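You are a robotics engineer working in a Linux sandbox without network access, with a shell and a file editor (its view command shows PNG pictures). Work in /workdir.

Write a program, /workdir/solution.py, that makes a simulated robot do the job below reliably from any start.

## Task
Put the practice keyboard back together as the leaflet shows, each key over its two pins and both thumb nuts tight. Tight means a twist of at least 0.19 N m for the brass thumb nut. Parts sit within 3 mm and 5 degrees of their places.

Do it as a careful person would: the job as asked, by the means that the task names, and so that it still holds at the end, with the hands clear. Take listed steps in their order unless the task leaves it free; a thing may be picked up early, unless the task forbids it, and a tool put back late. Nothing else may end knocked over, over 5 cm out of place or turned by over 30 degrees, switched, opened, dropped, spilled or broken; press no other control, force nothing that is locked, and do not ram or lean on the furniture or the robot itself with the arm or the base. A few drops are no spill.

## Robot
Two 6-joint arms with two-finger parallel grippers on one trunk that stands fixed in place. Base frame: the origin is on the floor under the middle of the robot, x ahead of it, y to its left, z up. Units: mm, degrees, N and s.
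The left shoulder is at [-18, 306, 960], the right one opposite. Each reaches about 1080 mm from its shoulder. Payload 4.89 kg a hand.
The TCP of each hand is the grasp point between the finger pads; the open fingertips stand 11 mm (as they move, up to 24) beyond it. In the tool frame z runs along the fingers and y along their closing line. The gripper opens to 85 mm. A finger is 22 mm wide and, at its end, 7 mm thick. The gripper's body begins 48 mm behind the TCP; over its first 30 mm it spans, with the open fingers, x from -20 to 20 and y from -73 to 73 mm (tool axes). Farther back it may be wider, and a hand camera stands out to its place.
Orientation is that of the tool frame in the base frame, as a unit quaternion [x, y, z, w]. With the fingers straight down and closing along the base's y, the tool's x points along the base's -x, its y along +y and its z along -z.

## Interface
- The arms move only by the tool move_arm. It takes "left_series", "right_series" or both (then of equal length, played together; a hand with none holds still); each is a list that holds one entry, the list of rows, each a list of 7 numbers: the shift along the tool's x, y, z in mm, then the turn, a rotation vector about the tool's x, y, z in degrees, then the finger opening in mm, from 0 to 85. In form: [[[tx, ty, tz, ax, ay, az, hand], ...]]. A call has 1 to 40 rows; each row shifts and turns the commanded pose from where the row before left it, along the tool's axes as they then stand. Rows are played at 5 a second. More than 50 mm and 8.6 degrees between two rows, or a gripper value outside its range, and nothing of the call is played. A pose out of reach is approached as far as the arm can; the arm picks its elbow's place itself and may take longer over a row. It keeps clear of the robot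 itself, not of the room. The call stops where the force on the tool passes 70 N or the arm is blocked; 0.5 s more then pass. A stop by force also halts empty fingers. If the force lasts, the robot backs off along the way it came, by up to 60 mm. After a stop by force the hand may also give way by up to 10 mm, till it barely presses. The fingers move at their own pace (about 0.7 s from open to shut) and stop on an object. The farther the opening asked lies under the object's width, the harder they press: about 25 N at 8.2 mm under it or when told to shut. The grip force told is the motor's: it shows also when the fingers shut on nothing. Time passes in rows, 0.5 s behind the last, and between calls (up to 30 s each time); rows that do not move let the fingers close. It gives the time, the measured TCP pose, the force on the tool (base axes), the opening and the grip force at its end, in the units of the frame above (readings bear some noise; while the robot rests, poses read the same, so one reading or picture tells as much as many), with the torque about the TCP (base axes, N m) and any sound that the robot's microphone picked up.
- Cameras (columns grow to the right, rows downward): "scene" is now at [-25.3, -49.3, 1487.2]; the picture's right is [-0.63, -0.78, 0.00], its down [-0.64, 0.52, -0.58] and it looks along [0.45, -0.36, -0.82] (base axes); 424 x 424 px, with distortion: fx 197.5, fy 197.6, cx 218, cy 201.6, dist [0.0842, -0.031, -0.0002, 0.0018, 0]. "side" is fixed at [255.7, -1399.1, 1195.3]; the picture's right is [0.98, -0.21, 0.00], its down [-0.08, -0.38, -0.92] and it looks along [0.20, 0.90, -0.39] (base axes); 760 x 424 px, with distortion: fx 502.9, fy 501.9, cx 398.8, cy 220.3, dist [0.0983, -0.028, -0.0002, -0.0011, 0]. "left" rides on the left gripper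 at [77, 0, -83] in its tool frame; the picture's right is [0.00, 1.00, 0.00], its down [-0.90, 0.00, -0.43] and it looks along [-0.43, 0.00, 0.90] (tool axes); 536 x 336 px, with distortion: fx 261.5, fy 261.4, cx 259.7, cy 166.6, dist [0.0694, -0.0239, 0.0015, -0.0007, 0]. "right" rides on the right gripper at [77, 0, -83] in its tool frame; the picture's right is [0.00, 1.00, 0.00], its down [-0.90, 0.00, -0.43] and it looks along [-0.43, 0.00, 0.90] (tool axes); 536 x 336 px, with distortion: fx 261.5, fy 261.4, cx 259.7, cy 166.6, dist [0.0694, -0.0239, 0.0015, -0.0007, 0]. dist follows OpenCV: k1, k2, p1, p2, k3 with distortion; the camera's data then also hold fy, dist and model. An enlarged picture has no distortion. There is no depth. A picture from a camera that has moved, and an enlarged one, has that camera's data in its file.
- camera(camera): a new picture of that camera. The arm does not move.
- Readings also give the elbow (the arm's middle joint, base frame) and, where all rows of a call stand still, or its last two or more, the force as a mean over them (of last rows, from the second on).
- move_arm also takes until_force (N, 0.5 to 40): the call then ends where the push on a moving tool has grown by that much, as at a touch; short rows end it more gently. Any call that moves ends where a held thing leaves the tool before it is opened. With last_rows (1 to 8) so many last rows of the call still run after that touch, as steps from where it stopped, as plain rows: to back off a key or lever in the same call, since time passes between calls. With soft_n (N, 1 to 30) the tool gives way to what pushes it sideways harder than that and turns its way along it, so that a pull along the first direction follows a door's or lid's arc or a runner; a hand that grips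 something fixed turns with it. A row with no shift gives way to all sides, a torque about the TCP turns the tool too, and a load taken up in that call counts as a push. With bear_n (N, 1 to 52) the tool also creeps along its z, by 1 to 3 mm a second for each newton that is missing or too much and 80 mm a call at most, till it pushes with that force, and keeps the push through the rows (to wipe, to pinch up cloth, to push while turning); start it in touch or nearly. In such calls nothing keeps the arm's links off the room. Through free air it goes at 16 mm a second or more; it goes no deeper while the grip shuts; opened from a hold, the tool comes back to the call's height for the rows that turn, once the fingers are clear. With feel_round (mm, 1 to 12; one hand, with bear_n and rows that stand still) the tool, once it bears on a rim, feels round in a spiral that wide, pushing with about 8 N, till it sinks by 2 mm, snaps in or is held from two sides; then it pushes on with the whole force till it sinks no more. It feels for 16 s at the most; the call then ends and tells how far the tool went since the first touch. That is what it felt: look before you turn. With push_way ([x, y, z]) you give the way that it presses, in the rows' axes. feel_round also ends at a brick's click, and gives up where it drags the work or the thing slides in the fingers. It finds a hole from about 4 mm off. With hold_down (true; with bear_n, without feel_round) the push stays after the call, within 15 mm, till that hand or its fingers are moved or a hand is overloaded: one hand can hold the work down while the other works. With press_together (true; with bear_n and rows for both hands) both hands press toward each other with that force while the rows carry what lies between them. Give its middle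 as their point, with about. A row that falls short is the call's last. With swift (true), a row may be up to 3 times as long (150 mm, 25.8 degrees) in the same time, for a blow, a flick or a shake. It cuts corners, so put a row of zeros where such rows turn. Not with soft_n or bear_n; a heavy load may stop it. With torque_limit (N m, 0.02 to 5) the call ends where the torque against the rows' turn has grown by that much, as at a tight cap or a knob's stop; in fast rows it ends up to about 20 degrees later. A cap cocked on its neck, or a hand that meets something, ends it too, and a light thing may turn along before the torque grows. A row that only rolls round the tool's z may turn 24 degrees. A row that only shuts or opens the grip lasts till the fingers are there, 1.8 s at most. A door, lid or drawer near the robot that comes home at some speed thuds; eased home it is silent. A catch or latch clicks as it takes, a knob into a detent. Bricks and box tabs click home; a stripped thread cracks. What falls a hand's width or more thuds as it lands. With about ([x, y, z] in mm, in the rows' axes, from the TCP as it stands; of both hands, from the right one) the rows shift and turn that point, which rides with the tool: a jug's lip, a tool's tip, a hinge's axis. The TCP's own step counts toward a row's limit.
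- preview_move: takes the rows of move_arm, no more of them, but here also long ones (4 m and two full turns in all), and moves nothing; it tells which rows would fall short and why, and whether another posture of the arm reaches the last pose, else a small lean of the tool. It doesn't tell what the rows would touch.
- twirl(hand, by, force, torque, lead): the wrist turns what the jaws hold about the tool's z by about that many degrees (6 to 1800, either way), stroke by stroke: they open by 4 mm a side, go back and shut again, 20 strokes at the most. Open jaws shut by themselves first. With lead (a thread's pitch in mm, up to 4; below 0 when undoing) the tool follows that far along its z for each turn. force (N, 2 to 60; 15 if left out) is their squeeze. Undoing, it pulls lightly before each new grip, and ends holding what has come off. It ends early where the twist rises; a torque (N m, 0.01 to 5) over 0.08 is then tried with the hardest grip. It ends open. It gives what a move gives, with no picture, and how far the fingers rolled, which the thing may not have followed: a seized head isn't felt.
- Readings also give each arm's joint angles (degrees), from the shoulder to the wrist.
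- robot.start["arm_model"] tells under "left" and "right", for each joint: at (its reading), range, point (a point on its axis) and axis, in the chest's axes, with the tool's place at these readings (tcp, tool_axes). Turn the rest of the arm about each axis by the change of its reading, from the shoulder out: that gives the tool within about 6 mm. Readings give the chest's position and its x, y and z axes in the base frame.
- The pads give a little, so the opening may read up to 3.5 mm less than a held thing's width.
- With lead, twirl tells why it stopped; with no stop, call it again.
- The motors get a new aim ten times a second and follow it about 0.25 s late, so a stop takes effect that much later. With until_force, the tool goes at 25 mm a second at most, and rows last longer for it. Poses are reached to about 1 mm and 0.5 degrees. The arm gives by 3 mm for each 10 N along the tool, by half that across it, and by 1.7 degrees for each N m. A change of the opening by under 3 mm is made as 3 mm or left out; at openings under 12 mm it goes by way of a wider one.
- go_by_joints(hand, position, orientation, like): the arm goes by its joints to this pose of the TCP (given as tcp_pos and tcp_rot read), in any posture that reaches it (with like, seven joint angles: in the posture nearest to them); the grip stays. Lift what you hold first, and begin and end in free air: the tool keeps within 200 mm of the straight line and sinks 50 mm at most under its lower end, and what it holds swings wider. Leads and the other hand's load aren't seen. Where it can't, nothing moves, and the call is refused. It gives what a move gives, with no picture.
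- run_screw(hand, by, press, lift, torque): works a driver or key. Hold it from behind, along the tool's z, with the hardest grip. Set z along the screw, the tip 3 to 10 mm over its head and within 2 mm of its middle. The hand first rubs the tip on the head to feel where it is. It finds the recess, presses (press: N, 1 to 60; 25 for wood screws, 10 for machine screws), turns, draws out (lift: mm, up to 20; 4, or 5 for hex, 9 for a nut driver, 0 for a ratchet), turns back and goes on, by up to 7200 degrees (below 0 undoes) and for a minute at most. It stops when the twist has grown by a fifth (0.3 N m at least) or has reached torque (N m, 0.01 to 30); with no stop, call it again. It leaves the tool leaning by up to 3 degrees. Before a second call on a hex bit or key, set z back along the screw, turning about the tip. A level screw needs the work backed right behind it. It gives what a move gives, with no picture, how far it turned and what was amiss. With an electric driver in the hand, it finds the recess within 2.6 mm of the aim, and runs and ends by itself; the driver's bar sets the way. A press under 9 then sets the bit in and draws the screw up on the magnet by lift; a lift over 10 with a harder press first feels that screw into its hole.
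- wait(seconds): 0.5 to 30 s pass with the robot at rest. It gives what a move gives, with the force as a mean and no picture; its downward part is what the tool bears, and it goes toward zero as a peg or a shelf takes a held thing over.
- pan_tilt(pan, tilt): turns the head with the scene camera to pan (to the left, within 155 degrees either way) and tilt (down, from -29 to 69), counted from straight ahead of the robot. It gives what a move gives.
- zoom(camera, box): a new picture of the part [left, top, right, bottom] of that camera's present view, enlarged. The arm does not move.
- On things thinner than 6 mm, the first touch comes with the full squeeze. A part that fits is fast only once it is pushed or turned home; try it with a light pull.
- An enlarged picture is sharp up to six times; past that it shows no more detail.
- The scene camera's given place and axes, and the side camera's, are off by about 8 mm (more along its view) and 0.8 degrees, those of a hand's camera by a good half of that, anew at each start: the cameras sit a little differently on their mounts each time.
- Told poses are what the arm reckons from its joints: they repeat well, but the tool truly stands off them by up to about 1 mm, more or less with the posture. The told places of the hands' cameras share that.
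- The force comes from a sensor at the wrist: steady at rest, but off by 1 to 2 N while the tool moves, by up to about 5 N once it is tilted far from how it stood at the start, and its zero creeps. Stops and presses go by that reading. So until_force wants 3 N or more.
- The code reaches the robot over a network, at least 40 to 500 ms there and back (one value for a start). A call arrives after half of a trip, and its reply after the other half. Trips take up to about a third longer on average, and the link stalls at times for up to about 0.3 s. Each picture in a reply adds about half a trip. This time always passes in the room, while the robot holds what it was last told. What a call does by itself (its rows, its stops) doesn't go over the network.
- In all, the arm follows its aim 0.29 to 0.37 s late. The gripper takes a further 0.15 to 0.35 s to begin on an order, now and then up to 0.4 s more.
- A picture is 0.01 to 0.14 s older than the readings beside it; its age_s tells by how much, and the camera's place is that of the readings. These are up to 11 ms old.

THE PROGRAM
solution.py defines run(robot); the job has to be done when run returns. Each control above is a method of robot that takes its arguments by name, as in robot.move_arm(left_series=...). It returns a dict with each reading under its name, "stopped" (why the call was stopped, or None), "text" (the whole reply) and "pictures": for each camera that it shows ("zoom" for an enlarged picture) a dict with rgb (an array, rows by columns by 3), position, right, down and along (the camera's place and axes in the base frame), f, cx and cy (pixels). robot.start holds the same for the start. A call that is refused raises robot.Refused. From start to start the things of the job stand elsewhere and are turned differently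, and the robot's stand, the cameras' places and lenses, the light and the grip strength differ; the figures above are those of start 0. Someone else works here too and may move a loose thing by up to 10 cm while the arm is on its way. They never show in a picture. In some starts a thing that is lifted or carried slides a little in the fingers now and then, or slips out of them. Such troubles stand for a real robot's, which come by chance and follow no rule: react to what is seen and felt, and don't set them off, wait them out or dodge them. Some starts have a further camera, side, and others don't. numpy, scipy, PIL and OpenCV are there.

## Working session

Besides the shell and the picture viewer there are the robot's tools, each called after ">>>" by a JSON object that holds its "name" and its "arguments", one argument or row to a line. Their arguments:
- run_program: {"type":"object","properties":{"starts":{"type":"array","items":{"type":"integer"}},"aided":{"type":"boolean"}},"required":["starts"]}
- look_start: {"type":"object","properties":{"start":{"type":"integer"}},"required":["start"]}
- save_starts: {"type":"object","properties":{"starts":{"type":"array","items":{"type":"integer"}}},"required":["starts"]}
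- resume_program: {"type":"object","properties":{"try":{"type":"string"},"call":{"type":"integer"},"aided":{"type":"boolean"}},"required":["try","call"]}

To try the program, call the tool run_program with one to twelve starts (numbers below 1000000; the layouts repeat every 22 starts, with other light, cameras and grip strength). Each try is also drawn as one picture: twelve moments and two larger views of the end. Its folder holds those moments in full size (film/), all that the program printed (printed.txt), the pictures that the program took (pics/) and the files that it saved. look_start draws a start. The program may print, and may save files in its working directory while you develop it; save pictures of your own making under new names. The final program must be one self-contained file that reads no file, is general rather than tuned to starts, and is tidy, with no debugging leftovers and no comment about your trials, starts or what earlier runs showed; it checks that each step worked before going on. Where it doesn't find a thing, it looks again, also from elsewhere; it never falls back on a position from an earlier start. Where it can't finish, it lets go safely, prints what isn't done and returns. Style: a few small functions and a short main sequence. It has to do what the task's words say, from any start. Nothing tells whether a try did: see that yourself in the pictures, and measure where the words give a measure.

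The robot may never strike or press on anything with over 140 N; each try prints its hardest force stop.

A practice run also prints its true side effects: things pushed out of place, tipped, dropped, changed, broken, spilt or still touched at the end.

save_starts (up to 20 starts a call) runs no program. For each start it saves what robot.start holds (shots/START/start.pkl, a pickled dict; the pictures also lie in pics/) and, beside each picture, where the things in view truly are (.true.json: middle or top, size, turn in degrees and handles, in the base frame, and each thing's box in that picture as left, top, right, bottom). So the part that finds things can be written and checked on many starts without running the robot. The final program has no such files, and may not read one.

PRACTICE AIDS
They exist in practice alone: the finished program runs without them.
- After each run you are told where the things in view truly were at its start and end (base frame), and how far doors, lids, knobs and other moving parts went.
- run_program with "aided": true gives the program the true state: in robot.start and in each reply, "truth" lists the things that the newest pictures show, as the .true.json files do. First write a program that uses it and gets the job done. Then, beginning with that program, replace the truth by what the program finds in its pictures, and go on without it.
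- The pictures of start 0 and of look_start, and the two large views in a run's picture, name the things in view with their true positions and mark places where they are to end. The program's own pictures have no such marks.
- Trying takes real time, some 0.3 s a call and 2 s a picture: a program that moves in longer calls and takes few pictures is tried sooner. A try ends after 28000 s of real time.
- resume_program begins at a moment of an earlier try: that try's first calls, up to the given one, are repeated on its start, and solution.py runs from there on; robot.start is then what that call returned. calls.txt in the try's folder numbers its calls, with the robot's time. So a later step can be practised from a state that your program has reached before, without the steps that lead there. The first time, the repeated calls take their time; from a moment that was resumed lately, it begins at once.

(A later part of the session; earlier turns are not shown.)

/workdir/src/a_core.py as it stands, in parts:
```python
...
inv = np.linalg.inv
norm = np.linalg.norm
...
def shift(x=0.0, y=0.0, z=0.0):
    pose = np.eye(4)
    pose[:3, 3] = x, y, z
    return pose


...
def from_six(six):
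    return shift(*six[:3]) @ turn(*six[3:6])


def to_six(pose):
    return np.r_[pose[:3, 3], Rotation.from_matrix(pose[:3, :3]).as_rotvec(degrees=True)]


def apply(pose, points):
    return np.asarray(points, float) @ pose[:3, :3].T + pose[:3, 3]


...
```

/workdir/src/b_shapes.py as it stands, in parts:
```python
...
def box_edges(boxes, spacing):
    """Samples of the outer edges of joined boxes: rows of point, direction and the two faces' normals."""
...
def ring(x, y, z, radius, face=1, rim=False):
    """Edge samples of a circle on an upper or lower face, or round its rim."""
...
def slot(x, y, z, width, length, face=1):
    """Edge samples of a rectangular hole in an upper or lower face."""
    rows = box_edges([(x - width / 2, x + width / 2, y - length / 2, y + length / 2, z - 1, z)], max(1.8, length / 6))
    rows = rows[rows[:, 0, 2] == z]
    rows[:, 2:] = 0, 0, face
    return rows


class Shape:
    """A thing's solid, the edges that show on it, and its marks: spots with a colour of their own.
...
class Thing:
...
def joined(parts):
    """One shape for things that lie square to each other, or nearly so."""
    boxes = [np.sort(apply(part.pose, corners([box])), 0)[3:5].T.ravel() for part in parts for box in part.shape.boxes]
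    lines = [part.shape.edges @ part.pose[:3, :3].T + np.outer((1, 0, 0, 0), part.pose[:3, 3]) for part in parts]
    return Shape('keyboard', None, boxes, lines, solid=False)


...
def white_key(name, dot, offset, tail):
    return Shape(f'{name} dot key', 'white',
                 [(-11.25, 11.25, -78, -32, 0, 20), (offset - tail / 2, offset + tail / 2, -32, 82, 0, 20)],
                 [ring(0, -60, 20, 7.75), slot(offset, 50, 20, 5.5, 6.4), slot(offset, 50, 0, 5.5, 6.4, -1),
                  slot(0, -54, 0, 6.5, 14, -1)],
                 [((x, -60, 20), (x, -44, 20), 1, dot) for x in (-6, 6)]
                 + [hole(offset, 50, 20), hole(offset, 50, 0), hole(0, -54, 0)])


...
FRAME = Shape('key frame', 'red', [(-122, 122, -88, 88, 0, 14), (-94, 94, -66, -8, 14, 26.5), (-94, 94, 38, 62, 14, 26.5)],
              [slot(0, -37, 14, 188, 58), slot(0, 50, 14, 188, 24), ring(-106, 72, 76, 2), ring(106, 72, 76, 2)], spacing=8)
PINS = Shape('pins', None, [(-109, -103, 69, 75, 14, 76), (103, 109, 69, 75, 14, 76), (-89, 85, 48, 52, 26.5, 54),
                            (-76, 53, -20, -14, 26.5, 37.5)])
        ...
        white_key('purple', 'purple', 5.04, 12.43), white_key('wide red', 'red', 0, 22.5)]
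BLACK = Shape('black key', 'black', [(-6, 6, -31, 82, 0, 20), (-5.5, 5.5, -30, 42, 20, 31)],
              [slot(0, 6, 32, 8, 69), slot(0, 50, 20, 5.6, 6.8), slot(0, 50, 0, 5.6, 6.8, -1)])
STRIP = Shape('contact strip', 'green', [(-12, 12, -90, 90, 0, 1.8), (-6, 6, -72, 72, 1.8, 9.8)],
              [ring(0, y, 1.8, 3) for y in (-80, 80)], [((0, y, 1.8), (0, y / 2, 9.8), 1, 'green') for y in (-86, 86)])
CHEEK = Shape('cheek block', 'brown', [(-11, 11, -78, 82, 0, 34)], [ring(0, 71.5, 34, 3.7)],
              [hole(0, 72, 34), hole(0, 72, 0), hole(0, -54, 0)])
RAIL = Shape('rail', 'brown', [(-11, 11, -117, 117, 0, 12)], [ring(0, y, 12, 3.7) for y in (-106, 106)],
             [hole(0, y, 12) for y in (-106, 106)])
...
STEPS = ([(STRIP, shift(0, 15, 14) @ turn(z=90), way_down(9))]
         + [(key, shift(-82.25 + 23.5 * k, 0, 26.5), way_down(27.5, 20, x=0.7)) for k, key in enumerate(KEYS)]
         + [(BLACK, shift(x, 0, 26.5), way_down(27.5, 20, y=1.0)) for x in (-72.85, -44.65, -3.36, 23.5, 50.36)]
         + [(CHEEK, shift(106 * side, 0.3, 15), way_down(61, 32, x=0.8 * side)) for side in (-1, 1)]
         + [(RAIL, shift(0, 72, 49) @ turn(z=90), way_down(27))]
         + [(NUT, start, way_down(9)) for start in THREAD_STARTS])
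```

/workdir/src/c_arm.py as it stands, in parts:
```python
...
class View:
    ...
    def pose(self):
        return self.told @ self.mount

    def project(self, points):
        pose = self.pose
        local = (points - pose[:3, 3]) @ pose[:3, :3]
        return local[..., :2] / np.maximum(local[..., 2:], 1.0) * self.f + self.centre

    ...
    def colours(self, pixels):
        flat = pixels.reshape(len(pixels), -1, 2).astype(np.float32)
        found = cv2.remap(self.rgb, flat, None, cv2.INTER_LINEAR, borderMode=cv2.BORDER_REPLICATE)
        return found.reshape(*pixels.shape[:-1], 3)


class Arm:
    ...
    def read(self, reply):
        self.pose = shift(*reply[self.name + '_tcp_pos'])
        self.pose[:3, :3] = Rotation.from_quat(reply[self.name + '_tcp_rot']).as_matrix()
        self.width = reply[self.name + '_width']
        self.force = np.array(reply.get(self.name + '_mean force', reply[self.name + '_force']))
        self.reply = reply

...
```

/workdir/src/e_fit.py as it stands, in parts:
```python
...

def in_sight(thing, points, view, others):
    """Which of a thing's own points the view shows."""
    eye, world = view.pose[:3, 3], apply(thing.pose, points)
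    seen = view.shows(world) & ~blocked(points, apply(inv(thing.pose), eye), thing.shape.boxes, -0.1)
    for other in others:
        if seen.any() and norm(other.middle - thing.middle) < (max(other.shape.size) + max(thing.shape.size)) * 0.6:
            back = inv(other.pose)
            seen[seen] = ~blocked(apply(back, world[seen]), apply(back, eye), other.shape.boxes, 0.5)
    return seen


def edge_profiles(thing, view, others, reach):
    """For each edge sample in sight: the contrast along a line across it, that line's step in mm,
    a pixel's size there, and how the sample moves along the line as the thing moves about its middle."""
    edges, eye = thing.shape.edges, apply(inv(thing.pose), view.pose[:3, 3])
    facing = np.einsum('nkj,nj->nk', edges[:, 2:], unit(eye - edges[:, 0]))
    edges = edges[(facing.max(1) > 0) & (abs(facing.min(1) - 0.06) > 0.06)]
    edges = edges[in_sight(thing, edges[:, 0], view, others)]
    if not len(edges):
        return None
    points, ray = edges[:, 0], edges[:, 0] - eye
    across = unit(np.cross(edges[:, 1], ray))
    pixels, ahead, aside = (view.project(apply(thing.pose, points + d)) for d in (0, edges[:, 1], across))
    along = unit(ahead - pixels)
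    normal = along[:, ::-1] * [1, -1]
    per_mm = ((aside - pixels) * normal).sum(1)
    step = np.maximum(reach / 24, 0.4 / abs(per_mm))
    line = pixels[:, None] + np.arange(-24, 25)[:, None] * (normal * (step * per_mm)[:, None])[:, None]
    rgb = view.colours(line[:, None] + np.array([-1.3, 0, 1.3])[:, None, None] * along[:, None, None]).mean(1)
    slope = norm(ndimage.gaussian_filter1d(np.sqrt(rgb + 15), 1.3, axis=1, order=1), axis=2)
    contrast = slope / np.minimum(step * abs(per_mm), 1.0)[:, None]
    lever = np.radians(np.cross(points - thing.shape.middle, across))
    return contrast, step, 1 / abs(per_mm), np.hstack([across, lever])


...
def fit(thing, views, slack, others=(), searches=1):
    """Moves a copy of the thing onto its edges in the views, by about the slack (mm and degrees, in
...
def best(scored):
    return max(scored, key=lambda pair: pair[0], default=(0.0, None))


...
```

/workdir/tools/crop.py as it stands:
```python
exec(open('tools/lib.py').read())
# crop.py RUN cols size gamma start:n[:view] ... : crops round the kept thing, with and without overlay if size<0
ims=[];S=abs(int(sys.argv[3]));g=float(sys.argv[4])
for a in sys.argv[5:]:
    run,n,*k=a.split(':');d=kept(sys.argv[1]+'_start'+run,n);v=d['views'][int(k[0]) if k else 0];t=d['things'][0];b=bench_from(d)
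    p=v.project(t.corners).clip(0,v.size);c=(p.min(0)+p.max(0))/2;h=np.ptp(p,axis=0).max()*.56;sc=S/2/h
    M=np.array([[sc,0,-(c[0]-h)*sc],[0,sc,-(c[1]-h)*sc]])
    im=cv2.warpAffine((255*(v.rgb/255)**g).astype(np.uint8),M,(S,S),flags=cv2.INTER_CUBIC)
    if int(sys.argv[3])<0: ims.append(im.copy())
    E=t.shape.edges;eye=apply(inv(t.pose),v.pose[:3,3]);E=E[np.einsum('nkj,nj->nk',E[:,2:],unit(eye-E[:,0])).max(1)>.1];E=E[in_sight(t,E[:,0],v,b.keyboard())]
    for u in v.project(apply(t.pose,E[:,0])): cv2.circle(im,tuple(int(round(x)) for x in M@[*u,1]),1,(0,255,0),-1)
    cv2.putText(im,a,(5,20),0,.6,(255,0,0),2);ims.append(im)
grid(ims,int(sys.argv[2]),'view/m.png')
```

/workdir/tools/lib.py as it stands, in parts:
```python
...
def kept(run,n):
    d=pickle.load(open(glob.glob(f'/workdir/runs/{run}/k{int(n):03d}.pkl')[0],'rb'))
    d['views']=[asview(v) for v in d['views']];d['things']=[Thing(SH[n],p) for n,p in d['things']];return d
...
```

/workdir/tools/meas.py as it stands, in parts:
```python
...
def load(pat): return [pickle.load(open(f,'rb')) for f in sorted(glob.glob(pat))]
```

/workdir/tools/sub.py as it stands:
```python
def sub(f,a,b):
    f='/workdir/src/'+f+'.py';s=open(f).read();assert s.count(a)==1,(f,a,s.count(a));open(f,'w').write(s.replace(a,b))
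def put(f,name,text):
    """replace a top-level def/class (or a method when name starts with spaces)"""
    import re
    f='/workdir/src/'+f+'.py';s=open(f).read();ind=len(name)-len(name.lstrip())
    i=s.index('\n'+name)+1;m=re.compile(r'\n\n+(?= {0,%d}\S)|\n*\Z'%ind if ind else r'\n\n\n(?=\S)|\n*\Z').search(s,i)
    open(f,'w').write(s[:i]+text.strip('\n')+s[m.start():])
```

```bash
cd /workdir && export OMP_NUM_THREADS=1; cat tools/t32.py; cat > tools/e1.py <<'E'
from sub import *
sub('b_shapes',"""[(-11.25, 11.25, -78, -32, 0, 20), (offset - tail / 2, offset + tail / 2, -32, 82, 0, 20)],
                 [ring(0, -60, 20, 7.75),""","""[(-11.25, 11.25, -78, -32, 0, 20), (offset - tail / 2, offset + tail / 2, -32, 82, 0, 20)],
                 [ring(0, -60, 20, 7.5),""")
sub('b_shapes',"""[(-6, 6, -31, 82, 0, 20), (-5.5, 5.5, -30, 42, 20, 31)],
              [slot(0, 6, 32, 8, 69), slot""","""[(-6, 6, -30.5, 81.6, 0, 20), (-4.6, 4.6, -28.9, 40.3, 20, 31.2)],
              [slot""")
sub('b_shapes',"[(-11, 11, -78, 82, 0, 34)], [ring(0, 71.5, 34, 3.7)]","[(-11, 11, -77.5, 82, 0, 34)], [ring(0, 71.5, 34, 3.45)]")
sub('b_shapes',"[(-11, 11, -117, 117, 0, 12)], [ring(0, y, 12, 3.7) for","[(-11, 11, -116.75, 116.75, 0, 12)], [ring(0, y, 12, 3.45) for")
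E
cd tools && python e1.py; cd ..; grep -n "held\|lowered" runs/021_start56/log.txt | grep -n "" | sed -n '1,0p'; awk '/STEP 11/,/STEP 12/' runs/021_start56/log.txt | cut -c1-130 | head -40
```

```text
exec(open('tools/lib.py').read())
import re
def samples(word,name,per=3,run='021'):
    D=[]
    for f in sorted(glob.glob(f'runs/{run}*/log.txt')):
        ns=[l.split('#')[-1] for l in open(f) if f'] {word} ' in l and name in l and float(l.split()[2])>.6]
        D+=[kept(f.split('/')[1],n) for n in ns[:per]]
    return D
def tune(make,p,D):
    def sc(p): S=make(**p);return np.mean([fit(Thing(S,d['things'][0].pose),d['views'],(1,1,1,1,2,1),searches=0)[0] for d in D])
    cur=sc(p);print(round(cur,3))
    for st in (1,.5,.25):
        for k in p:
            for sg in(1,-1):
                while True:
                    q=dict(p);q[k]+=sg*st;s=sc(q)
                    if s<=cur+.0005: break
                    p,cur=q,s
        print(round(cur,3),p)
if __name__=='__main__':
    D=samples('close','black',2)
    tune(lambda w,y0,y1,cw,c0,c1,cz,tw,t0,t1,tz,hy:Shape('b','black',[(-w,w,y0,y1,0,20),(-cw,cw,c0,c1,20,cz)],[slot(0,(t0+t1)/2,tz,2*tw,t1-t0),slot(0,hy,20,5.6,6.8)]),
         dict(w=6,y0=-30.5,y1=82,cw=5.5,c0=-28.5,c1=40.5,cz=31,tw=4,t0=-27.5,t1=39.5,tz=32,hy=50),D)
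    tune(lambda w,y0,y1,cw,c0,c1,cz,hy:Shape('b','black',[(-w,w,y0,y1,0,20),(-cw,cw,c0,c1,20,cz)],[slot(0,hy,20,5.6,6.8)]),
         dict(w=6,y0=-30.5,y1=82,cw=5.5,c0=-28.5,c1=40.5,cz=31,hy=50),D)
1:16:[80|180|298]    held 0.74 0.76 [ 0.49  0.49 -0.01  0.01  0.03 -0.09] #7
[361|749|927] === STEP 11 black key #79
[365|754|931] close 0.66 black key [-0.6   0.2   0.4  -0.46  1.16 -0.43] at [ 324. -106.   16.] 0 #80
[368|761|937] pregrasp right (30, 9, 180, 0, 0, 0) 14 0.55 [-0.32 -0.78 -1.63  0.27  0.09  0.02] #81
[370|765|939]    down [ 0.06  0.2   0.19 -0.12 -0.03 -0.12]
[371|766|941]    closed 10.8 [-0.14  0.29  0.81]
[374|776|954]    held 0.59 0.61 [-0.39 -0.55  0.06 -0.07 -0.03 -0.06] #82
[374|776|954]    frame 0.66 [-0.2   0.03 -0.08 -0.02 -0.15  0.14]
[374|776|954]    miss [ 0.81  0.27 32.65]
[376|778|958]    held 0.59 0.58 [-0.06  0.74  1.78  2.21  0.01 -0.05] #83
[376|778|958]    frame 0.68 [ 0.01 -0.16 -0.05  0.05  0.06  0.  ]
[376|778|958]    miss [0.41 1.07 5.14]
[378|780|961]    held 0.57 0.55 [ 0.26  0.64  1.66  1.9  -0.03  0.28] #84
[378|780|961]    frame 0.68 [ 0.08  0.02  0.22  0.01  0.04 -0.  ]
[378|780|961]    miss [1.   0.55 0.66]
[380|782|964]    held 0.58 0.57 [0.1  0.56 1.56 1.83 0.03 0.02] #85
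[380|782|964]    frame 0.67 [ 0.09  0.13 -0.17 -0.   -0.03  0.  ]
[380|782|964]    miss [0.82 0.55 0.42]
[382|784|967]    held 0.56 0.55 [0.21 0.62 1.74 1.93 0.   0.18] #86
[382|784|967]    frame 0.69 [-0.15 -0.12  0.23  0.05  0.01 -0.03]
[382|784|967]    miss [0.68 0.27 0.62]
[383|787|974]    ! move_arm stopped in row 9 (right hand): the force on the tool changed by as much as was asked; the commanded  [
[383|787|975] lowered -16.1 drop 0.5 [-0.7  0.3  1.7]
[385|788|978]    held 0.57 0.58 [-0.03  0.94  1.62  1.89  0.06 -0.1 ] #87
[385|788|978]    frame 0.68 [ 0.12  0.12 -0.17 -0.02 -0.02  0.03]
[385|788|978]    miss [0.76 0.55 3.95]
[387|790|982]    held 0.56 0.56 [0.37 0.85 1.7  2.02 0.04 0.31] #88
[387|790|982]    frame 0.68 [-0.01  0.11 -0.06  0.02  0.01  0.01]
[387|790|982]    miss [0.71 0.58 0.67]
[389|792|985]    held 0.57 0.55 [ 0.21  0.68  1.34  1.86 -0.01  0.32] #89
[389|792|985]    frame 0.69 [-0.27 -0.08 -0.07  0.01 -0.    0.  ]
[389|792|985]    miss [0.55 0.35 0.41]
[390|795|991]    ! move_arm stopped in row 9 (right hand): the force on the tool changed by as much as was asked; the commanded  [
[390|795|991] lowered -16.0 drop 0.5 [-1.5  0.1  2. ]
[392|797|995]    held 0.57 0.55 [0.15 0.82 1.74 2.03 0.01 0.24] #90
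[392|797|995]    frame 0.67 [ 0.03 -0.11  0.2   0.01  0.02  0.04]
[392|797|995]    miss [0.37 0.84 3.74]
[394|799|998]    held 0.57 0.56 [0.57 0.75 1.76 1.9  0.01 0.3 ] #91
[394|799|998]    frame 0.68 [ 0.38  0.06 -0.09 -0.02 -0.02 -0.03]
[394|799|998]    miss [0.29 0.59 0.48]
[395|802|1004]    ! move_arm stopped in row 9 (right hand): the force on the tool changed by as much as was asked; the commanded  
```

```bash
cd /workdir && export OMP_NUM_THREADS=1; python tools/crop.py 021 4 -400 0.5 56:80:0 56:80:1 56:86 56:81
```

```text
(no output)
```

View /workdir/view/m.png

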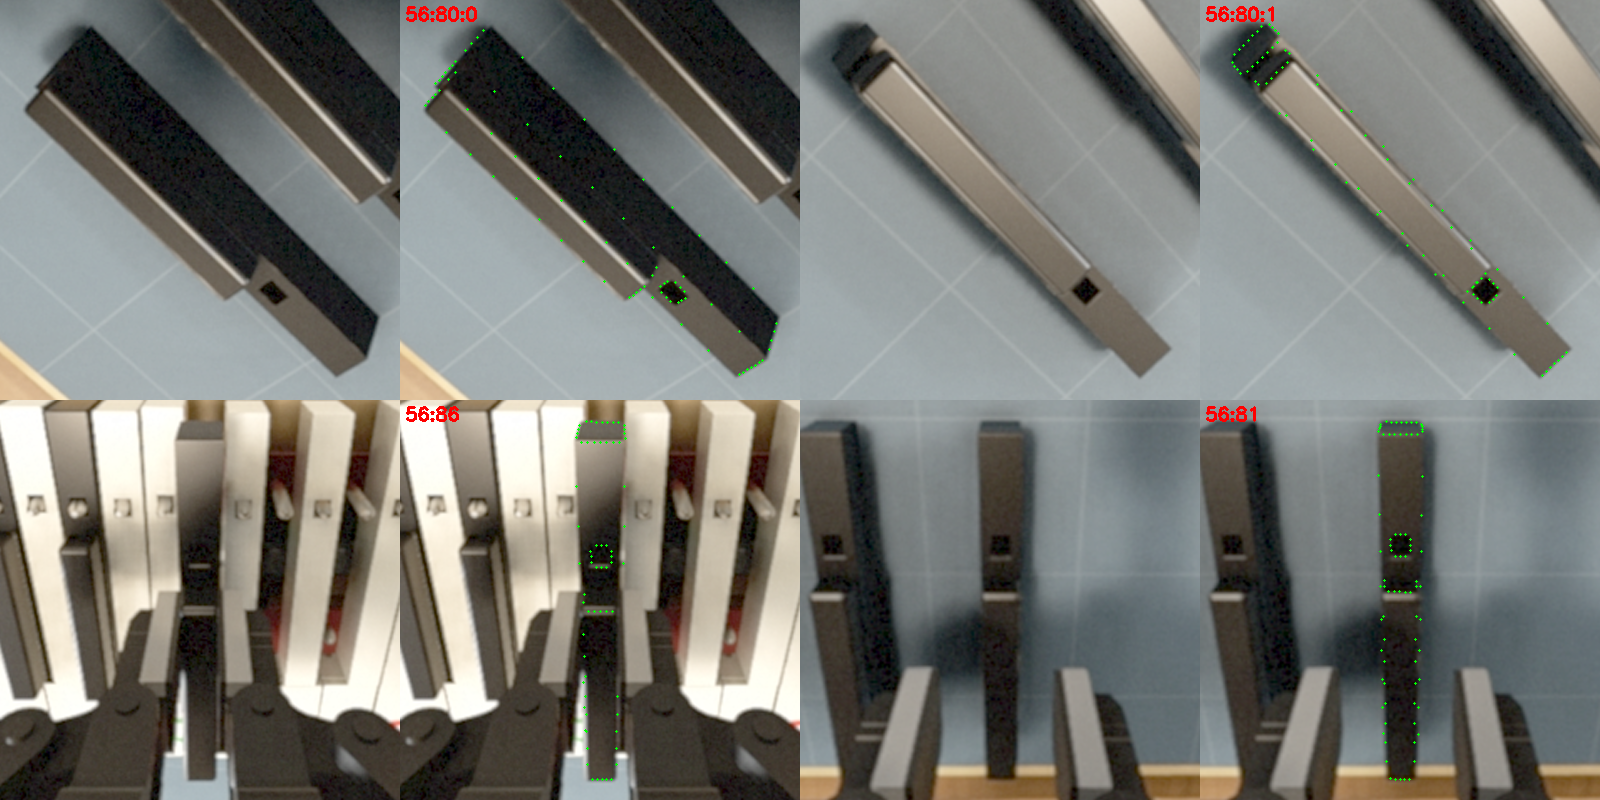

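```bash
cd /workdir && export OMP_NUM_THREADS=1; cat > tools/t34.py <<'E'
exec(open('tools/lib.py').read())
body=(-6,6,-30.5,81.6,0,20);holes=[slot(0,50,20,5.6,6.8),slot(0,50,0,5.6,6.8,-1)]
V={'old':Shape('b','black',[(-6,6,-31,82,0,20),(-5.5,5.5,-30,42,20,31)],[slot(0,6,32,8,69)]+holes),
   'narrow':BLACK,
   'lines':Shape('b','black',[body,(-5.5,5.5,-29.5,41,20,31)],[box_edges([body,(-4.6,4.6,-28.9,40.3,20,31.2)],12)]+holes,solid=False),
   'lines2':Shape('b','black',[body,(-5.5,5.5,-29.5,41,20,31)],[box_edges([body],9),slot(0,5.7,31.2,9.2,69.2)]+holes,solid=False)}
R={k:[] for k in V}
for f in sorted(glob.glob('runs/021*/log.txt')):
    run=f.split('/')[1];L=[l.split('] ',1)[1] for l in open(f) if '] ' in l and '#' in l];c=0
    for i,l in enumerate(L[:-3]):
        if l.startswith('close') and 'black' in l and L[i+1].startswith('pregrasp') and L[i+2].strip().startswith('held') and L[i+3].strip().startswith('held') and 'STEP' in L[i-1]:
            ds=[kept(run,L[i+k].split('#')[-1]) for k in (0,1,3)]
            for k,S in V.items():
                s0,t=fit(Thing(S,ds[0]['things'][0].pose),ds[0]['views'],(3,3,3,2,4,2),searches=1)
                s1,t1=fit(t,ds[1]['views'],(1.5,1.5,.7,.3,.3,.7))
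                v=ds[2]['views'][0];h=[a['held'] for a in ds[2]['state']['arms'] if a['held']][0][1]
                g=Thing(S,v.tool@h@inv(ds[1]['things'][0].pose)@t1.pose)
                s2,t2=fit(g,[v],(.7,3,1.5,2,.3,.5))
                e=to_six(inv(g.pose)@t2.pose)
                R[k].append([s0,(inv(ds[0]['state']['mat'])@t.pose)[2,3],s1,*to_six(inv(t.pose)@t1.pose)[:3],s2,*e[:4]])
for k,a in R.items(): a=np.array(a);print(k,len(a),'\n',a.mean(0),'\n',a.std(0))
E
python tools/t34.py
```

```text
old 43 
 [ 0.65  0.36  0.61  0.17 -0.42 -1.24  0.65  0.26  0.48  0.76  1.47] 
 [0.06 0.44 0.05 0.42 0.4  0.68 0.04 0.4  0.72 0.89 0.92]
narrow 43 
 [ 0.76  0.62  0.67  0.34  0.03 -0.36  0.7   0.31  0.26  0.25  0.57] 
 [0.06 0.46 0.06 0.38 0.28 0.61 0.05 0.31 0.62 0.92 0.59]
lines 43 
 [ 0.76  0.61  0.68  0.25  0.04 -0.41  0.71  0.32  0.25  0.3   0.54] 
 [0.06 0.49 0.06 0.41 0.31 0.57 0.05 0.31 0.63 0.91 0.6 ]
lines2 43 
 [ 0.76  0.66  0.67  0.34  0.05 -0.37  0.71  0.26  0.25  0.22  0.56] 
 [0.06 0.54 0.06 0.43 0.28 0.62 0.05 0.32 0.64 0.96 0.63]
```

```bash
cd /workdir && export OMP_NUM_THREADS=1; cat > tools/e1.py <<'E'
from sub import *
sub('b_shapes',"""[(-6, 6, -30.5, 81.6, 0, 20), (-4.6, 4.6, -28.9, 40.3, 20, 31.2)],
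              [slot(0, 50, 20, 5.6, 6.8), slot(0, 50, 0, 5.6, 6.8, -1)])""","""[(-6, 6, -30.5, 81.6, 0, 20), (-5.5, 5.5, -29.5, 41, 20, 31)],
              [box_edges([(-6, 6, -30.5, 81.6, 0, 20), (-4.6, 4.6, -28.9, 40.3, 20, 31.2)], 12),
               slot(0, 50, 20, 5.6, 6.8), slot(0, 50, 0, 5.6, 6.8, -1)], solid=False)""")
E
cd tools && python e1.py; cd ..; cat > tools/t35.py <<'E'
exec(open('tools/lib.py').read())
# replay frame tracking + seat checks. variants of composite
def level(p,seat):
    e=to_six(inv(seat)@p);m=e.copy();m[2:5]=0;return seat@from_six(m)
OUT=[]
for f in sorted(glob.glob('runs/021*/log.txt')):
    run=f.split('/')[1];L=[l.split('] ',1)[1].strip() for l in open(f) if '] ' in l and '#' in l]
    st={v:dict(parts=[Thing(FRAME,shift())],built=FRAME,frame=None) for v in('meas','level','nom')};seen_held=set()
    for i,l in enumerate(L):
        w=l.split()[0]
        if w=='held' and not (i+1<len(L) and L[i+1].startswith('seated')): continue
        if w not in('held','seated','nut'): continue
        d=kept(run,l.split('#')[-1]);k=d['state']['seated'];ok=i+1<len(L) and 'STEP' in L[i+1]
        for v,s in st.items():
            if s['frame'] is None: s['f0']=s['frame']=d['state']['frame']
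            fr0=s['frame']
            if norm((fr0-d['state']['frame'])[:2,3])>3: fr0=d['state']['frame']
            sup,fr=fit(Thing(s['built'],fr0),d['views'],(3,3,.7,.15,.15,1),[Thing(PINS,fr0)]+d['things']*(w!='nut'))
            s['frame']=fr.pose
            o=dict(run=run,n=l.split('#')[-1],v=v,w=w,k=k,sup=sup,e=to_six(inv(s['f0'])@fr.pose),ok=ok)
            if w=='seated':
                shape,seat,_=STEPS[k];K=[Thing(s['built'],fr.pose),Thing(PINS,fr.pose)]
                su,seen=best(fit(Thing(shape,fr.pose@shift(z=z)@seat),d['views'],(1,1,3,2,1,.5),K,2) for z in(0,6))
                o.update(su=su,p=to_six(inv(fr.pose@seat)@seen.pose),miss=apply(inv(fr.pose@seat),seen.corners)-shape.corners)
                if v=='level':
                    o['tight']=fit(Thing(shape,fr.pose@seat),d['views'],(1,1,.7,.3,.5,.5),K)[0]
                    if ok and k<18: o['empty']=fit(Thing(STEPS[k+1][0],fr.pose@STEPS[k+1][1]),d['views'],(1,1,.7,.3,.5,.5),K+[seen])[0]
                if ok:
                    p=inv(fr.pose)@seen.pose
                    s['parts'].append(Thing(shape,dict(meas=p,level=level(p,seat),nom=seat)[v]));s['built']=joined(s['parts'])
            OUT.append(o)
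pickle.dump(OUT,open('/tmp/t35.pkl','wb'))
E
time python tools/t35.py; cat > tools/t36.py <<'E'
import pickle,numpy as np
np.set_printoptions(precision=2,suppress=True,linewidth=190)
O=pickle.load(open('/tmp/t35.pkl','rb'))
for w in('held','seated','nut'):
  for ks in((0,4),(5,8),(9,13),(14,19)):
    for v in('meas','level','nom'):
        a=[o for o in O if o['w']==w and o['v']==v and ks[0]<=o['k']<=ks[1]]
        if a: s=np.array([o['sup'] for o in a]);e=np.array([o['e'] for o in a]);print(w,ks,v,'%.2f %.2f'%(s.min(),s.mean()),e[:,2:5].mean(0),np.median(abs(e),0))
E
python tools/t36.py
```

```text
held (0, 4) meas 0.67 0.77 [0.27 0.12 0.08] [0.56 0.25 0.31 0.1  0.13 0.05]
held (0, 4) level 0.67 0.77 [0.28 0.09 0.12] [0.45 0.26 0.3  0.09 0.17 0.04]
held (0, 4) nom 0.64 0.75 [0.31 0.1  0.11] [0.48 0.27 0.3  0.09 0.11 0.06]
held (5, 8) meas 0.69 0.80 [ 0.54  0.19 -0.05] [0.74 0.17 0.5  0.14 0.13 0.06]
held (5, 8) level 0.66 0.79 [ 0.29  0.13 -0.11] [0.69 0.15 0.26 0.1  0.16 0.06]
held (5, 8) nom 0.63 0.73 [ 0.26  0.06 -0.  ] [0.7  0.2  0.27 0.13 0.12 0.08]
held (9, 13) meas 0.61 0.72 [ 0.18  0.16 -0.11] [0.6  0.16 0.18 0.15 0.1  0.05]
held (9, 13) level 0.63 0.71 [-0.06 -0.01 -0.08] [0.58 0.19 0.18 0.13 0.1  0.05]
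held (9, 13) nom 0.59 0.66 [ 0.12 -0.04 -0.06] [0.61 0.18 0.17 0.12 0.13 0.06]
held (14, 19) meas 0.60 0.72 [0.38 0.18 0.06] [0.75 0.37 0.43 0.19 0.08 0.09]
held (14, 19) level 0.59 0.72 [ 0.02 -0.05  0.  ] [0.9  0.4  0.28 0.09 0.09 0.11]
held (14, 19) nom 0.55 0.70 [0.03 0.01 0.03] [0.72 0.48 0.22 0.11 0.1  0.13]
seated (0, 4) meas 0.64 0.78 [0.24 0.18 0.07] [0.85 0.19 0.3  0.15 0.15 0.05]
seated (0, 4) level 0.64 0.78 [0.15 0.17 0.06] [0.8  0.19 0.24 0.11 0.12 0.05]
seated (0, 4) nom 0.64 0.75 [0.17 0.17 0.05] [0.81 0.23 0.24 0.14 0.15 0.05]
seated (5, 8) meas 0.69 0.79 [ 0.39  0.19 -0.01] [0.93 0.26 0.38 0.16 0.12 0.03]
seated (5, 8) level 0.69 0.79 [ 0.14  0.13 -0.05] [0.87 0.23 0.27 0.08 0.14 0.05]
seated (5, 8) nom 0.64 0.72 [0.17 0.1  0.  ] [0.74 0.27 0.3  0.07 0.11 0.06]
seated (9, 13) meas 0.68 0.78 [ 0.38  0.21 -0.08] [0.7  0.24 0.38 0.19 0.08 0.04]
seated (9, 13) level 0.67 0.77 [ 0.07  0.08 -0.02] [0.8  0.22 0.15 0.06 0.13 0.04]
seated (9, 13) nom 0.64 0.71 [ 0.19  0.09 -0.03] [0.69 0.29 0.2  0.11 0.06 0.05]
seated (14, 19) meas 0.64 0.75 [0.41 0.19 0.02] [0.54 0.47 0.43 0.19 0.09 0.08]
seated (14, 19) level 0.63 0.73 [-0.03 -0.08  0.02] [0.75 0.37 0.22 0.1  0.15 0.05]
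seated (14, 19) nom 0.62 0.70 [0.13 0.01 0.03] [0.63 0.39 0.25 0.13 0.14 0.09]
nut (14, 19) meas 0.56 0.68 [ 0.45 -0.07 -0.09] [0.62 0.36 0.6  0.26 0.1  0.14]
nut (14, 19) level 0.56 0.67 [-0.23 -0.17 -0.15] [0.64 0.46 0.52 0.17 0.14 0.15]
nut (14, 19) nom 0.53 0.64 [-0.47  0.02 -0.08] [0.56 0.34 0.36 0.19 0.14 0.16]
real	1m13.972s
user	1m12.137s
sys	0m3.042s
```

```bash
cd /workdir && cat > tools/t36.py <<'E'
import pickle,numpy as np
np.set_printoptions(precision=2,suppress=True,linewidth=190)
O=[o for o in pickle.load(open('/tmp/t35.pkl','rb')) if o['w']=='seated' and o['v']=='level']
for ks in((0,0),(1,8),(9,13),(14,15),(16,16),(17,18)):
    a=[o for o in O if ks[0]<=o['k']<=ks[1] and o['ok']];em=[o['empty'] for o in O if 'empty' in o and ks[0]<=o['k']+1<=ks[1]]
    m=np.array([o['miss'].mean(0) for o in a]);mx=np.array([o['miss'].max(0) for o in a]);mn=np.array([o['miss'].min(0) for o in a])
    print(ks,len(a),'su %.2f tight %.2f empty %.2f..%.2f'%(min(o['su'] for o in a),min(o['tight'] for o in a),min(em),max(em)),m.min(0),m.max(0),mn.min(0),mx.max(0))
for o in O:
    if not o['ok']: print(o['run'][-2:],o['n'],o['k'],'%.2f %.2f'%(o['su'],o['tight']),o['miss'].mean(0),o['miss'].min(0),o['miss'].max(0))
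E
python tools/t36.py
```

```text
Traceback (most recent call last):
  File "/workdir/tools/t36.py", line 7, in <module>
    print(ks,len(a),'su %.2f tight %.2f empty %.2f..%.2f'%(min(o['su'] for o in a),min(o['tight'] for o in a),min(em),max(em)),m.min(0),m.max(0),mn.min(0),mx.max(0))
                                                                                                              ~~~^^^^
ValueError: min() iterable argument is empty
```

```bash
cd /workdir && sed -i "s/<=ks\[1\]\]$/<=ks[1]] or [0]/" tools/t36.py && python tools/t36.py
```

```text
(0, 0) 10 su 0.69 tight 0.69 empty 0.00..0.00 [-0.83 -1.3  -0.27] [0.4  0.72 0.52] [-0.9  -1.36 -0.58] [0.8  0.77 0.82]
(1, 8) 80 su 0.72 tight 0.72 empty 0.12..0.46 [-0.72 -0.84 -0.91] [1.61 1.76 0.41] [-1.39 -0.88 -1.32] [2.27 1.82 0.76]
(9, 13) 42 su 0.64 tight 0.62 empty 0.31..0.57 [-0.97 -0.92 -2.03] [1.44 2.42 2.25] [-1.4  -1.6  -3.17] [2.2  2.77 3.12]
(14, 15) 14 su 0.74 tight 0.72 empty 0.13..0.43 [-0.75 -1.08 -1.37] [0.59 0.66 0.42] [-1.25 -1.36 -2.63] [1.36 0.72 0.73]
(16, 16) 7 su 0.73 tight 0.73 empty 0.11..0.47 [-1.37 -0.8  -0.83] [0.01 0.33 0.03] [-1.87 -0.85 -1.29] [0.3  0.4  0.65]
(17, 18) 13 su 0.63 tight 0.59 empty 0.12..0.31 [-0.61 -1.05 -0.45] [ 0.74 -0.12  2.76] [-0.65 -1.34 -0.91] [0.84 0.18 3.1 ]
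45 84 11 0.64 0.63 [ 2.49  0.68 -1.82] [ 2.13  0.59 -2.06] [ 2.73  0.75 -1.66]
45 101 11 0.66 0.63 [-0.26  0.91  1.04] [-1.08  0.44 -0.39] [0.92 1.27 2.07]
45 108 11 0.67 0.62 [0.15 0.38 0.74] [-0.38  0.   -0.73] [0.87 0.66 1.83]
45 114 11 0.64 0.64 [ 0.84  0.41 -0.54] [ 0.    0.02 -1.91] [1.39 0.7  0.48]
45 121 11 0.58 0.63 [0.22 0.06 0.63] [-0.12 -0.36 -0.86] [0.49 0.38 1.7 ]
45 127 11 0.63 0.59 [ 0.38 -0.08  0.1 ] [ 0.05 -0.27 -0.5 ] [0.74 0.06 0.54]
45 188 11 0.63 0.60 [-0.06  0.56  0.78] [-0.55  0.17 -0.58] [0.64 0.85 1.78]
45 196 11 0.68 0.61 [ 1.16  0.6  -0.3 ] [ 0.32  0.38 -0.81] [2.36 0.78 0.08]
47 99 10 0.60 0.60 [ 0.59 -0.01 -0.1 ] [ 0.25 -0.22 -0.82] [0.83 0.27 0.92]
47 108 10 0.61 0.61 [0.77 0.22 0.04] [ 0.11 -0.05 -0.81] [1.23 0.58 1.23]
56 66 9 0.70 0.71 [-1.02  0.02 -1.31] [-1.48 -0.2  -2.06] [-0.37  0.31 -0.28]
56 203 18 0.57 0.56 [-0.13 -0.78 -2.35] [-0.21 -0.86 -2.59] [-0.05 -0.7  -2.11]
58 140 16 0.74 0.74 [-1.38 -0.82 -0.52] [-2.06 -0.9  -0.92] [-0.7  -0.74 -0.12]
58 162 17 0.73 0.67 [ 0.7  -0.84 -0.49] [ 0.62 -1.11 -1.05] [ 0.77 -0.58  0.08]
58 171 17 0.76 0.68 [-0.63 -1.37  2.63] [-0.67 -1.48  2.4 ] [-0.59 -1.27  2.86]
58 178 17 0.75 0.71 [-0.84 -1.02  2.72] [-0.87 -1.15  2.44] [-0.8  -0.9   2.99]
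58 187 17 0.77 0.72 [-0.88 -1.03  2.81] [-0.92 -1.11  2.63] [-0.84 -0.95  2.99]
58 193 17 0.75 0.71 [-1.01 -0.97  2.25] [-1.06 -1.06  2.03] [-0.97 -0.87  2.47]
58 201 17 0.76 0.72 [-0.94 -0.78  2.84] [-0.98 -0.87  2.63] [-0.9  -0.68  3.05]
58 209 17 0.73 0.69 [-1.01 -0.83  1.97] [-1.06 -0.98  1.64] [-0.96 -0.67  2.3 ]
```

```bash
cd /workdir && export OMP_NUM_THREADS=1; cat > tools/t37.py <<'E'
exec(open('tools/lib.py').read())
def level(p,seat):
    e=to_six(inv(seat)@p);m=e.copy();m[2:5]=0;return seat@from_six(m)
src=open('src/e_fit.py').read();i=src.index('def in_sight');src=src[i:src.index('def edge_prof')]
R={}
for f in sorted(glob.glob('runs/021*/log.txt')):
    run=f.split('/')[1];L=[l.split('] ',1)[1].strip() for l in open(f) if '] ' in l and '#' in l]
    parts=[Thing(FRAME,shift())];built=FRAME
    for i,l in enumerate(L[:-1]):
        if not(l.startswith('seated') and 'STEP' in L[i+1]): continue
        d=kept(run,l.split('#')[-1]);k=d['state']['seated'];fr0=d['state']['frame'];exec(src)
        sup,fr=fit(Thing(built,fr0),d['views'],(3,3,.7,.15,.15,1),[Thing(PINS,fr0)]+d['things'])
        shape,seat,_=STEPS[k];K=[Thing(built,fr.pose),Thing(PINS,fr.pose)]
        for g in(2.5,1.7,.5):
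            exec(src.replace('0.5)',f'{g})'))
            def chk(k,K): return best(fit(Thing(STEPS[k][0],fr.pose@shift(z=z)@STEPS[k][1]),d['views'],(1,1,3,2,1,.5),K,2) for z in(0,6))
            su,seen=chk(k,K);miss=apply(inv(fr.pose@seat),seen.corners)-shape.corners
            c=lambda k:np.searchsorted([0,8,13,15,16,18],k)
            R.setdefault((c(k),g),[[],[]])[0].append([su,*miss.mean(0),miss[:,2].max()])
            if k<18: R.setdefault((c(k+1),g),[[],[]])[1].append(chk(k+1,K+[seen])[0])
        parts.append(Thing(shape,level(inv(fr.pose)@seen.pose,seat)));built=joined(parts)
for key in sorted(R):
    a,e=R[key];a=np.array(a);print(*key,'min',a.min(0),'max',a.max(0),'sd',a.std(0)[1:4],'empty %.2f %.2f'%(np.mean(e or [0]),max(e or [0])))
E
time python tools/t37.py
```

```text
0 0.5 min [ 0.69 -0.83 -1.34 -0.29  0.11] max [0.85 0.37 0.75 0.47 0.85] sd [0.35 0.54 0.26] empty 0.00 0.00
0 1.7 min [ 0.72 -0.76 -1.36 -0.11  0.03] max [0.85 0.3  0.75 0.47 0.85] sd [0.31 0.55 0.17] empty 0.00 0.00
0 2.5 min [ 0.83 -0.78 -1.42 -0.2  -0.07] max [0.87 0.45 0.8  0.58 1.6 ] sd [0.37 0.58 0.22] empty 0.00 0.00
1 0.5 min [ 0.72 -0.84 -0.82 -0.84 -0.56] max [0.93 1.63 1.75 0.39 0.81] sd [0.48 0.51 0.26] empty 0.27 0.47
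1 1.7 min [ 0.7  -0.88 -0.81 -0.84 -0.56] max [0.93 1.59 1.75 0.45 0.84] sd [0.47 0.51 0.25] empty 0.26 0.44
1 2.5 min [ 0.7  -0.85 -0.82 -0.82 -0.55] max [0.93 1.59 1.75 0.41 1.07] sd [0.47 0.51 0.24] empty 0.26 0.45
2 0.5 min [ 0.64 -0.92 -0.93 -2.17 -2.11] max [0.83 1.39 1.7  2.22 3.15] sd [0.55 0.72 0.83] empty 0.44 0.57
2 1.7 min [ 0.62 -0.9  -1.67 -2.   -1.47] max [0.89 1.46 2.44 2.44 3.02] sd [0.56 0.81 0.86] empty 0.43 0.56
2 2.5 min [ 0.64 -0.94 -1.71 -1.7  -1.35] max [0.89 1.62 2.   2.61 3.07] sd [0.59 0.8  0.84] empty 0.43 0.55
3 0.5 min [ 0.74 -0.92 -1.09 -1.28 -0.7 ] max [0.89 0.64 0.81 0.83 1.05] sd [0.49 0.61 0.51] empty 0.35 0.67
3 1.7 min [ 0.75 -0.77 -1.12 -1.35 -0.77] max [0.87 0.7  0.54 1.09 2.72] sd [0.45 0.53 0.57] empty 0.31 0.43
3 2.5 min [ 0.73 -0.82 -1.16 -1.5  -0.94] max [0.84 0.55 0.62 1.62 2.68] sd [0.36 0.6  0.81] empty 0.30 0.39
4 0.5 min [ 0.73 -1.35 -0.8  -0.98 -0.5 ] max [ 0.84  0.01  0.41 -0.12  0.52] sd [0.46 0.4  0.32] empty 0.26 0.47
4 1.7 min [ 0.79 -1.5  -0.77 -0.92 -0.53] max [ 0.84  0.01  0.38 -0.12  0.59] sd [0.51 0.38 0.31] empty 0.25 0.46
4 2.5 min [ 0.79 -1.51 -0.78 -0.94 -0.46] max [ 0.88 -0.02  0.41 -0.14  0.6 ] sd [0.5  0.39 0.3 ] empty 0.26 0.47
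5 0.5 min [ 0.63 -0.25 -1.05 -0.51 -0.21] max [ 0.77  0.77 -0.01  1.61  1.99] sd [0.29 0.36 0.53] empty 0.24 0.29
5 1.7 min [ 0.63 -0.25 -1.05 -0.51 -0.21] max [ 0.77  0.77 -0.01  1.61  1.99] sd [0.29 0.36 0.53] empty 0.21 0.27
5 2.5 min [ 0.62 -0.25 -1.05 -0.61 -0.27] max [ 0.77  0.77 -0.01  1.61  1.99] sd [0.29 0.35 0.54] empty 0.21 0.27
real	0m37.166s
user	0m36.587s
sys	0m0.820s
```

```bash
cd /workdir && export OMP_NUM_THREADS=1; python tools/crop.py 021 4 -400 0.8 45:84:0 45:84:1 47:99:0 47:99:1
```

```text
(no output)
```

View /workdir/view/m.png

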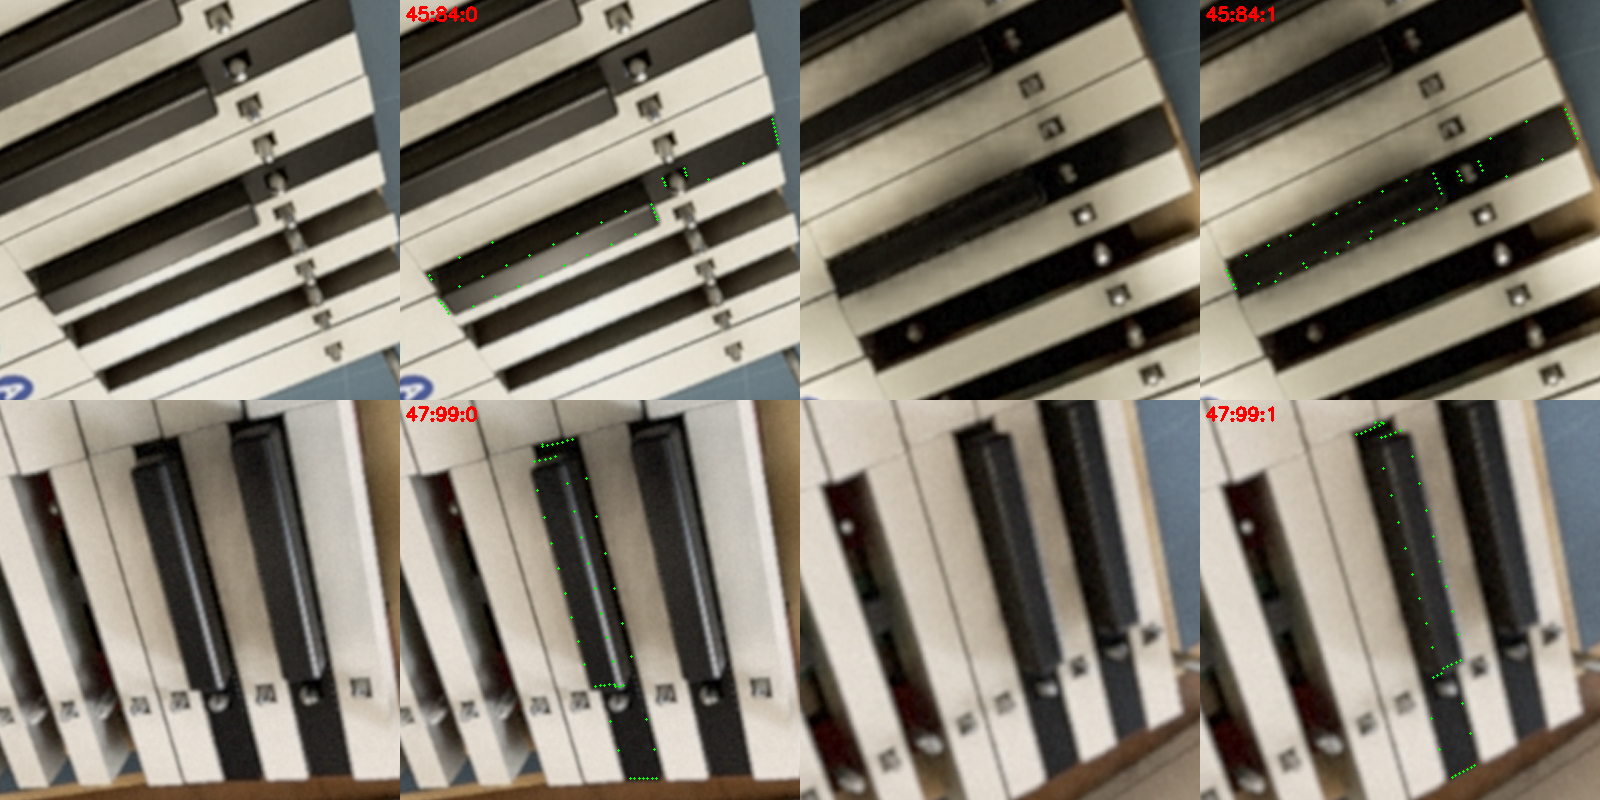

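```bash
cd /workdir && export OMP_NUM_THREADS=1; cat > tools/t37.py <<'E'
exec(open('tools/lib.py').read())
def level(p,seat):
    e=to_six(inv(seat)@p);m=e.copy();m[2:5]=0;return seat@from_six(m)
body=(-6,6,-30.5,81.6,0,20);holes=[slot(0,50,20,5.6,6.8),slot(0,50,0,5.6,6.8,-1)];cap=(-4.6,4.6,-28.9,40.3,20,31.2);S=[body,(-5.5,5.5,-29.5,41,20,31)]
ce=box_edges([cap],4);ce=ce[(ce[:,0,2]>31)&(ce[:,1,1]==1)]
V={'cur':BLACK,'d3':Shape('b','black',S,[box_edges([body],12),box_edges([cap],3)]+holes,solid=False),
 'd2':Shape('b','black',S,[box_edges([body],12),box_edges([cap],2)]+holes,solid=False),
 'rim':Shape('b','black',S,[ce],solid=False)}
R={}
for f in sorted(glob.glob('runs/021*/log.txt')):
    run=f.split('/')[1];L=[l.split('] ',1)[1].strip() for l in open(f) if '] ' in l and '#' in l]
    parts=[Thing(FRAME,shift())];built=FRAME
    for i,l in enumerate(L[:-1]):
        if not(l.startswith('seated') and 'STEP' in L[i+1]): continue
        d=kept(run,l.split('#')[-1]);k=d['state']['seated'];fr0=d['state']['frame']
        if k>13: break
        sup,fr=fit(Thing(built,fr0),d['views'],(3,3,.7,.15,.15,1),[Thing(PINS,fr0)]+d['things'])
        shape,seat,_=STEPS[k];K=[Thing(built,fr.pose),Thing(PINS,fr.pose)]
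        def chk(sh,k,K,t=0): return best(fit(Thing(sh,fr.pose@shift(z=z)@STEPS[k][1]),d['views'],[(1,1,3,2,1,.5),(.7,1,.7,.3,.5,.3)][t],K,2-t) for z in(0,6)[:2-t])
        su,seen=chk(shape,k,K)
        for (g,sh),t in itertools.product(V.items(),(0,1)):
            if 9<=k: s2,se=chk(sh,k,K,t);miss=apply(inv(fr.pose@seat),se.corners)-shape.corners;R.setdefault((t,g),[[],[]])[0].append([s2,*miss.mean(0),miss[:,2].max()])
            if 8<=k<13: R.setdefault((t,g),[[],[]])[1].append(chk(sh,k+1,K+[seen],t)[0])
        parts.append(Thing(shape,level(inv(fr.pose)@seen.pose,seat)));built=joined(parts)
for key in sorted(R):
    a,e=R[key];a=np.array(a);print(*key,'mean %.2f'%a[:,0].mean(),'min',a.min(0),'max',a.max(0),'sd',a.std(0)[1:4],'empty %.2f %.2f'%(np.mean(e or [0]),max(e or [0])))
E
time python tools/t37.py
```

```text
0 cur mean 0.74 min [ 0.64 -0.92 -0.93 -2.17 -2.11] max [0.83 1.39 1.7  2.22 3.15] sd [0.55 0.72 0.83] empty 0.44 0.57
0 d2 mean 0.81 min [ 0.73 -1.45 -1.62 -1.48 -1.  ] max [0.9  1.39 2.34 2.3  3.24] sd [0.55 0.79 0.83] empty 0.52 0.68
0 d3 mean 0.79 min [ 0.68 -0.95 -1.24 -1.98 -1.49] max [0.88 1.43 2.39 2.29 3.43] sd [0.55 0.79 0.84] empty 0.50 0.61
0 rim mean 0.83 min [ 0.71 -1.88 -0.02 -1.52 -0.79] max [ 0.92  2.35  0.06 10.72 10.87] sd [0.78 0.02 2.63] empty 0.58 0.73
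1 cur mean 0.73 min [ 0.62 -0.88 -1.3  -1.13 -0.97] max [0.83 1.25 1.62 1.08 1.42] sd [0.5  0.69 0.51] empty 0.38 0.57
1 d2 mean 0.80 min [ 0.67 -0.87 -1.86 -1.22 -1.  ] max [0.9  1.57 1.65 2.   2.45] sd [0.52 0.74 0.68] empty 0.44 0.60
1 d3 mean 0.78 min [ 0.65 -0.85 -1.53 -1.16 -1.02] max [0.88 1.44 1.63 1.77 2.24] sd [0.51 0.72 0.65] empty 0.43 0.59
1 rim mean 0.81 min [ 0.66 -0.93 -0.01 -1.11 -0.93] max [0.92 1.74 0.01 2.14 2.34] sd [0.53 0.   0.71] empty 0.47 0.69
real	0m24.776s
user	0m24.343s
sys	0m0.601s
```

```bash
cd /workdir && export OMP_NUM_THREADS=1; cat > tools/t38.py <<'E'
exec(open('tools/lib.py').read())
def pale(thing,view):
    pts=np.array([[(x,y,z) for y in(-20,-5,10,25)] for x,z in((-3.2,31),(3.2,31),(-13,20),(13,20))])
    g=view.colours(view.project(apply(thing.pose,pts))).mean(2)
    eye=apply(inv(thing.pose),view.pose[:3,3])
    return np.median(g[:2].max(0)/g[2:].max(0)),abs(np.degrees(np.arctan2(eye[0],eye[2]-31)))
A=[];B=[]
for f in sorted(glob.glob('runs/021*/log.txt')):
    run=f.split('/')[1];L=[l.split('] ',1)[1].strip() for l in open(f) if '] ' in l and '#' in l]
    for i,l in enumerate(L[:-1]):
        if not(l.startswith('seated') and 'STEP' in L[i+1]) or not 9<=int(L[i+1].split()[2])<=14: continue
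        d=kept(run,l.split('#')[-1]);k=d['state']['seated'];fr=d['state']['frame']
        if k>=9: A.append(sorted([pale(Thing(BLACK,fr@STEPS[k][1]),v) for v in d['views']],key=lambda p:p[1]))
        if k<13: B.append(sorted([pale(Thing(BLACK,fr@STEPS[k+1][1]),v) for v in d['views']],key=lambda p:p[1]))
for X in(A,B): X=np.array(X);print(np.sort(X[:,1,0]),np.sort(X[:,0,0])[[0,5,20,-5,-1]],X[:,1,1].min(),X[:,1,1].max())
E
time python tools/t38.py
```

```text
[0.14 0.15 0.24 0.25 0.26 0.26 0.29 0.29 0.29 0.29 0.3  0.31 0.31 0.32 0.33 0.33 0.33 0.34 0.34 0.35 0.36 0.38 0.38 0.38 0.39 0.4  0.41 0.41 0.42 0.42 0.44 0.44 0.45 0.45 0.45 0.46 0.46
 0.49 0.52 0.54 1.13 1.37] [0.06 0.1  0.24 0.47 0.62] 26.25041557289439 52.26152926302704
[0.81 0.89 0.9  0.9  0.91 0.92 0.93 0.94 0.94 0.95 0.96 0.99 0.99 0.99 1.   1.   1.   1.   1.   1.   1.   1.   1.   1.   1.   1.   1.   1.   1.   1.   1.   1.   1.   1.   1.   1.   1.
 1.   1.   1.   1.   1.   1.   1.01 1.01] [0.01 0.11 0.38 0.94 1.01] 27.3115125819719 52.12250211725489
real	0m0.535s
user	0m0.436s
sys	0m0.088s
```

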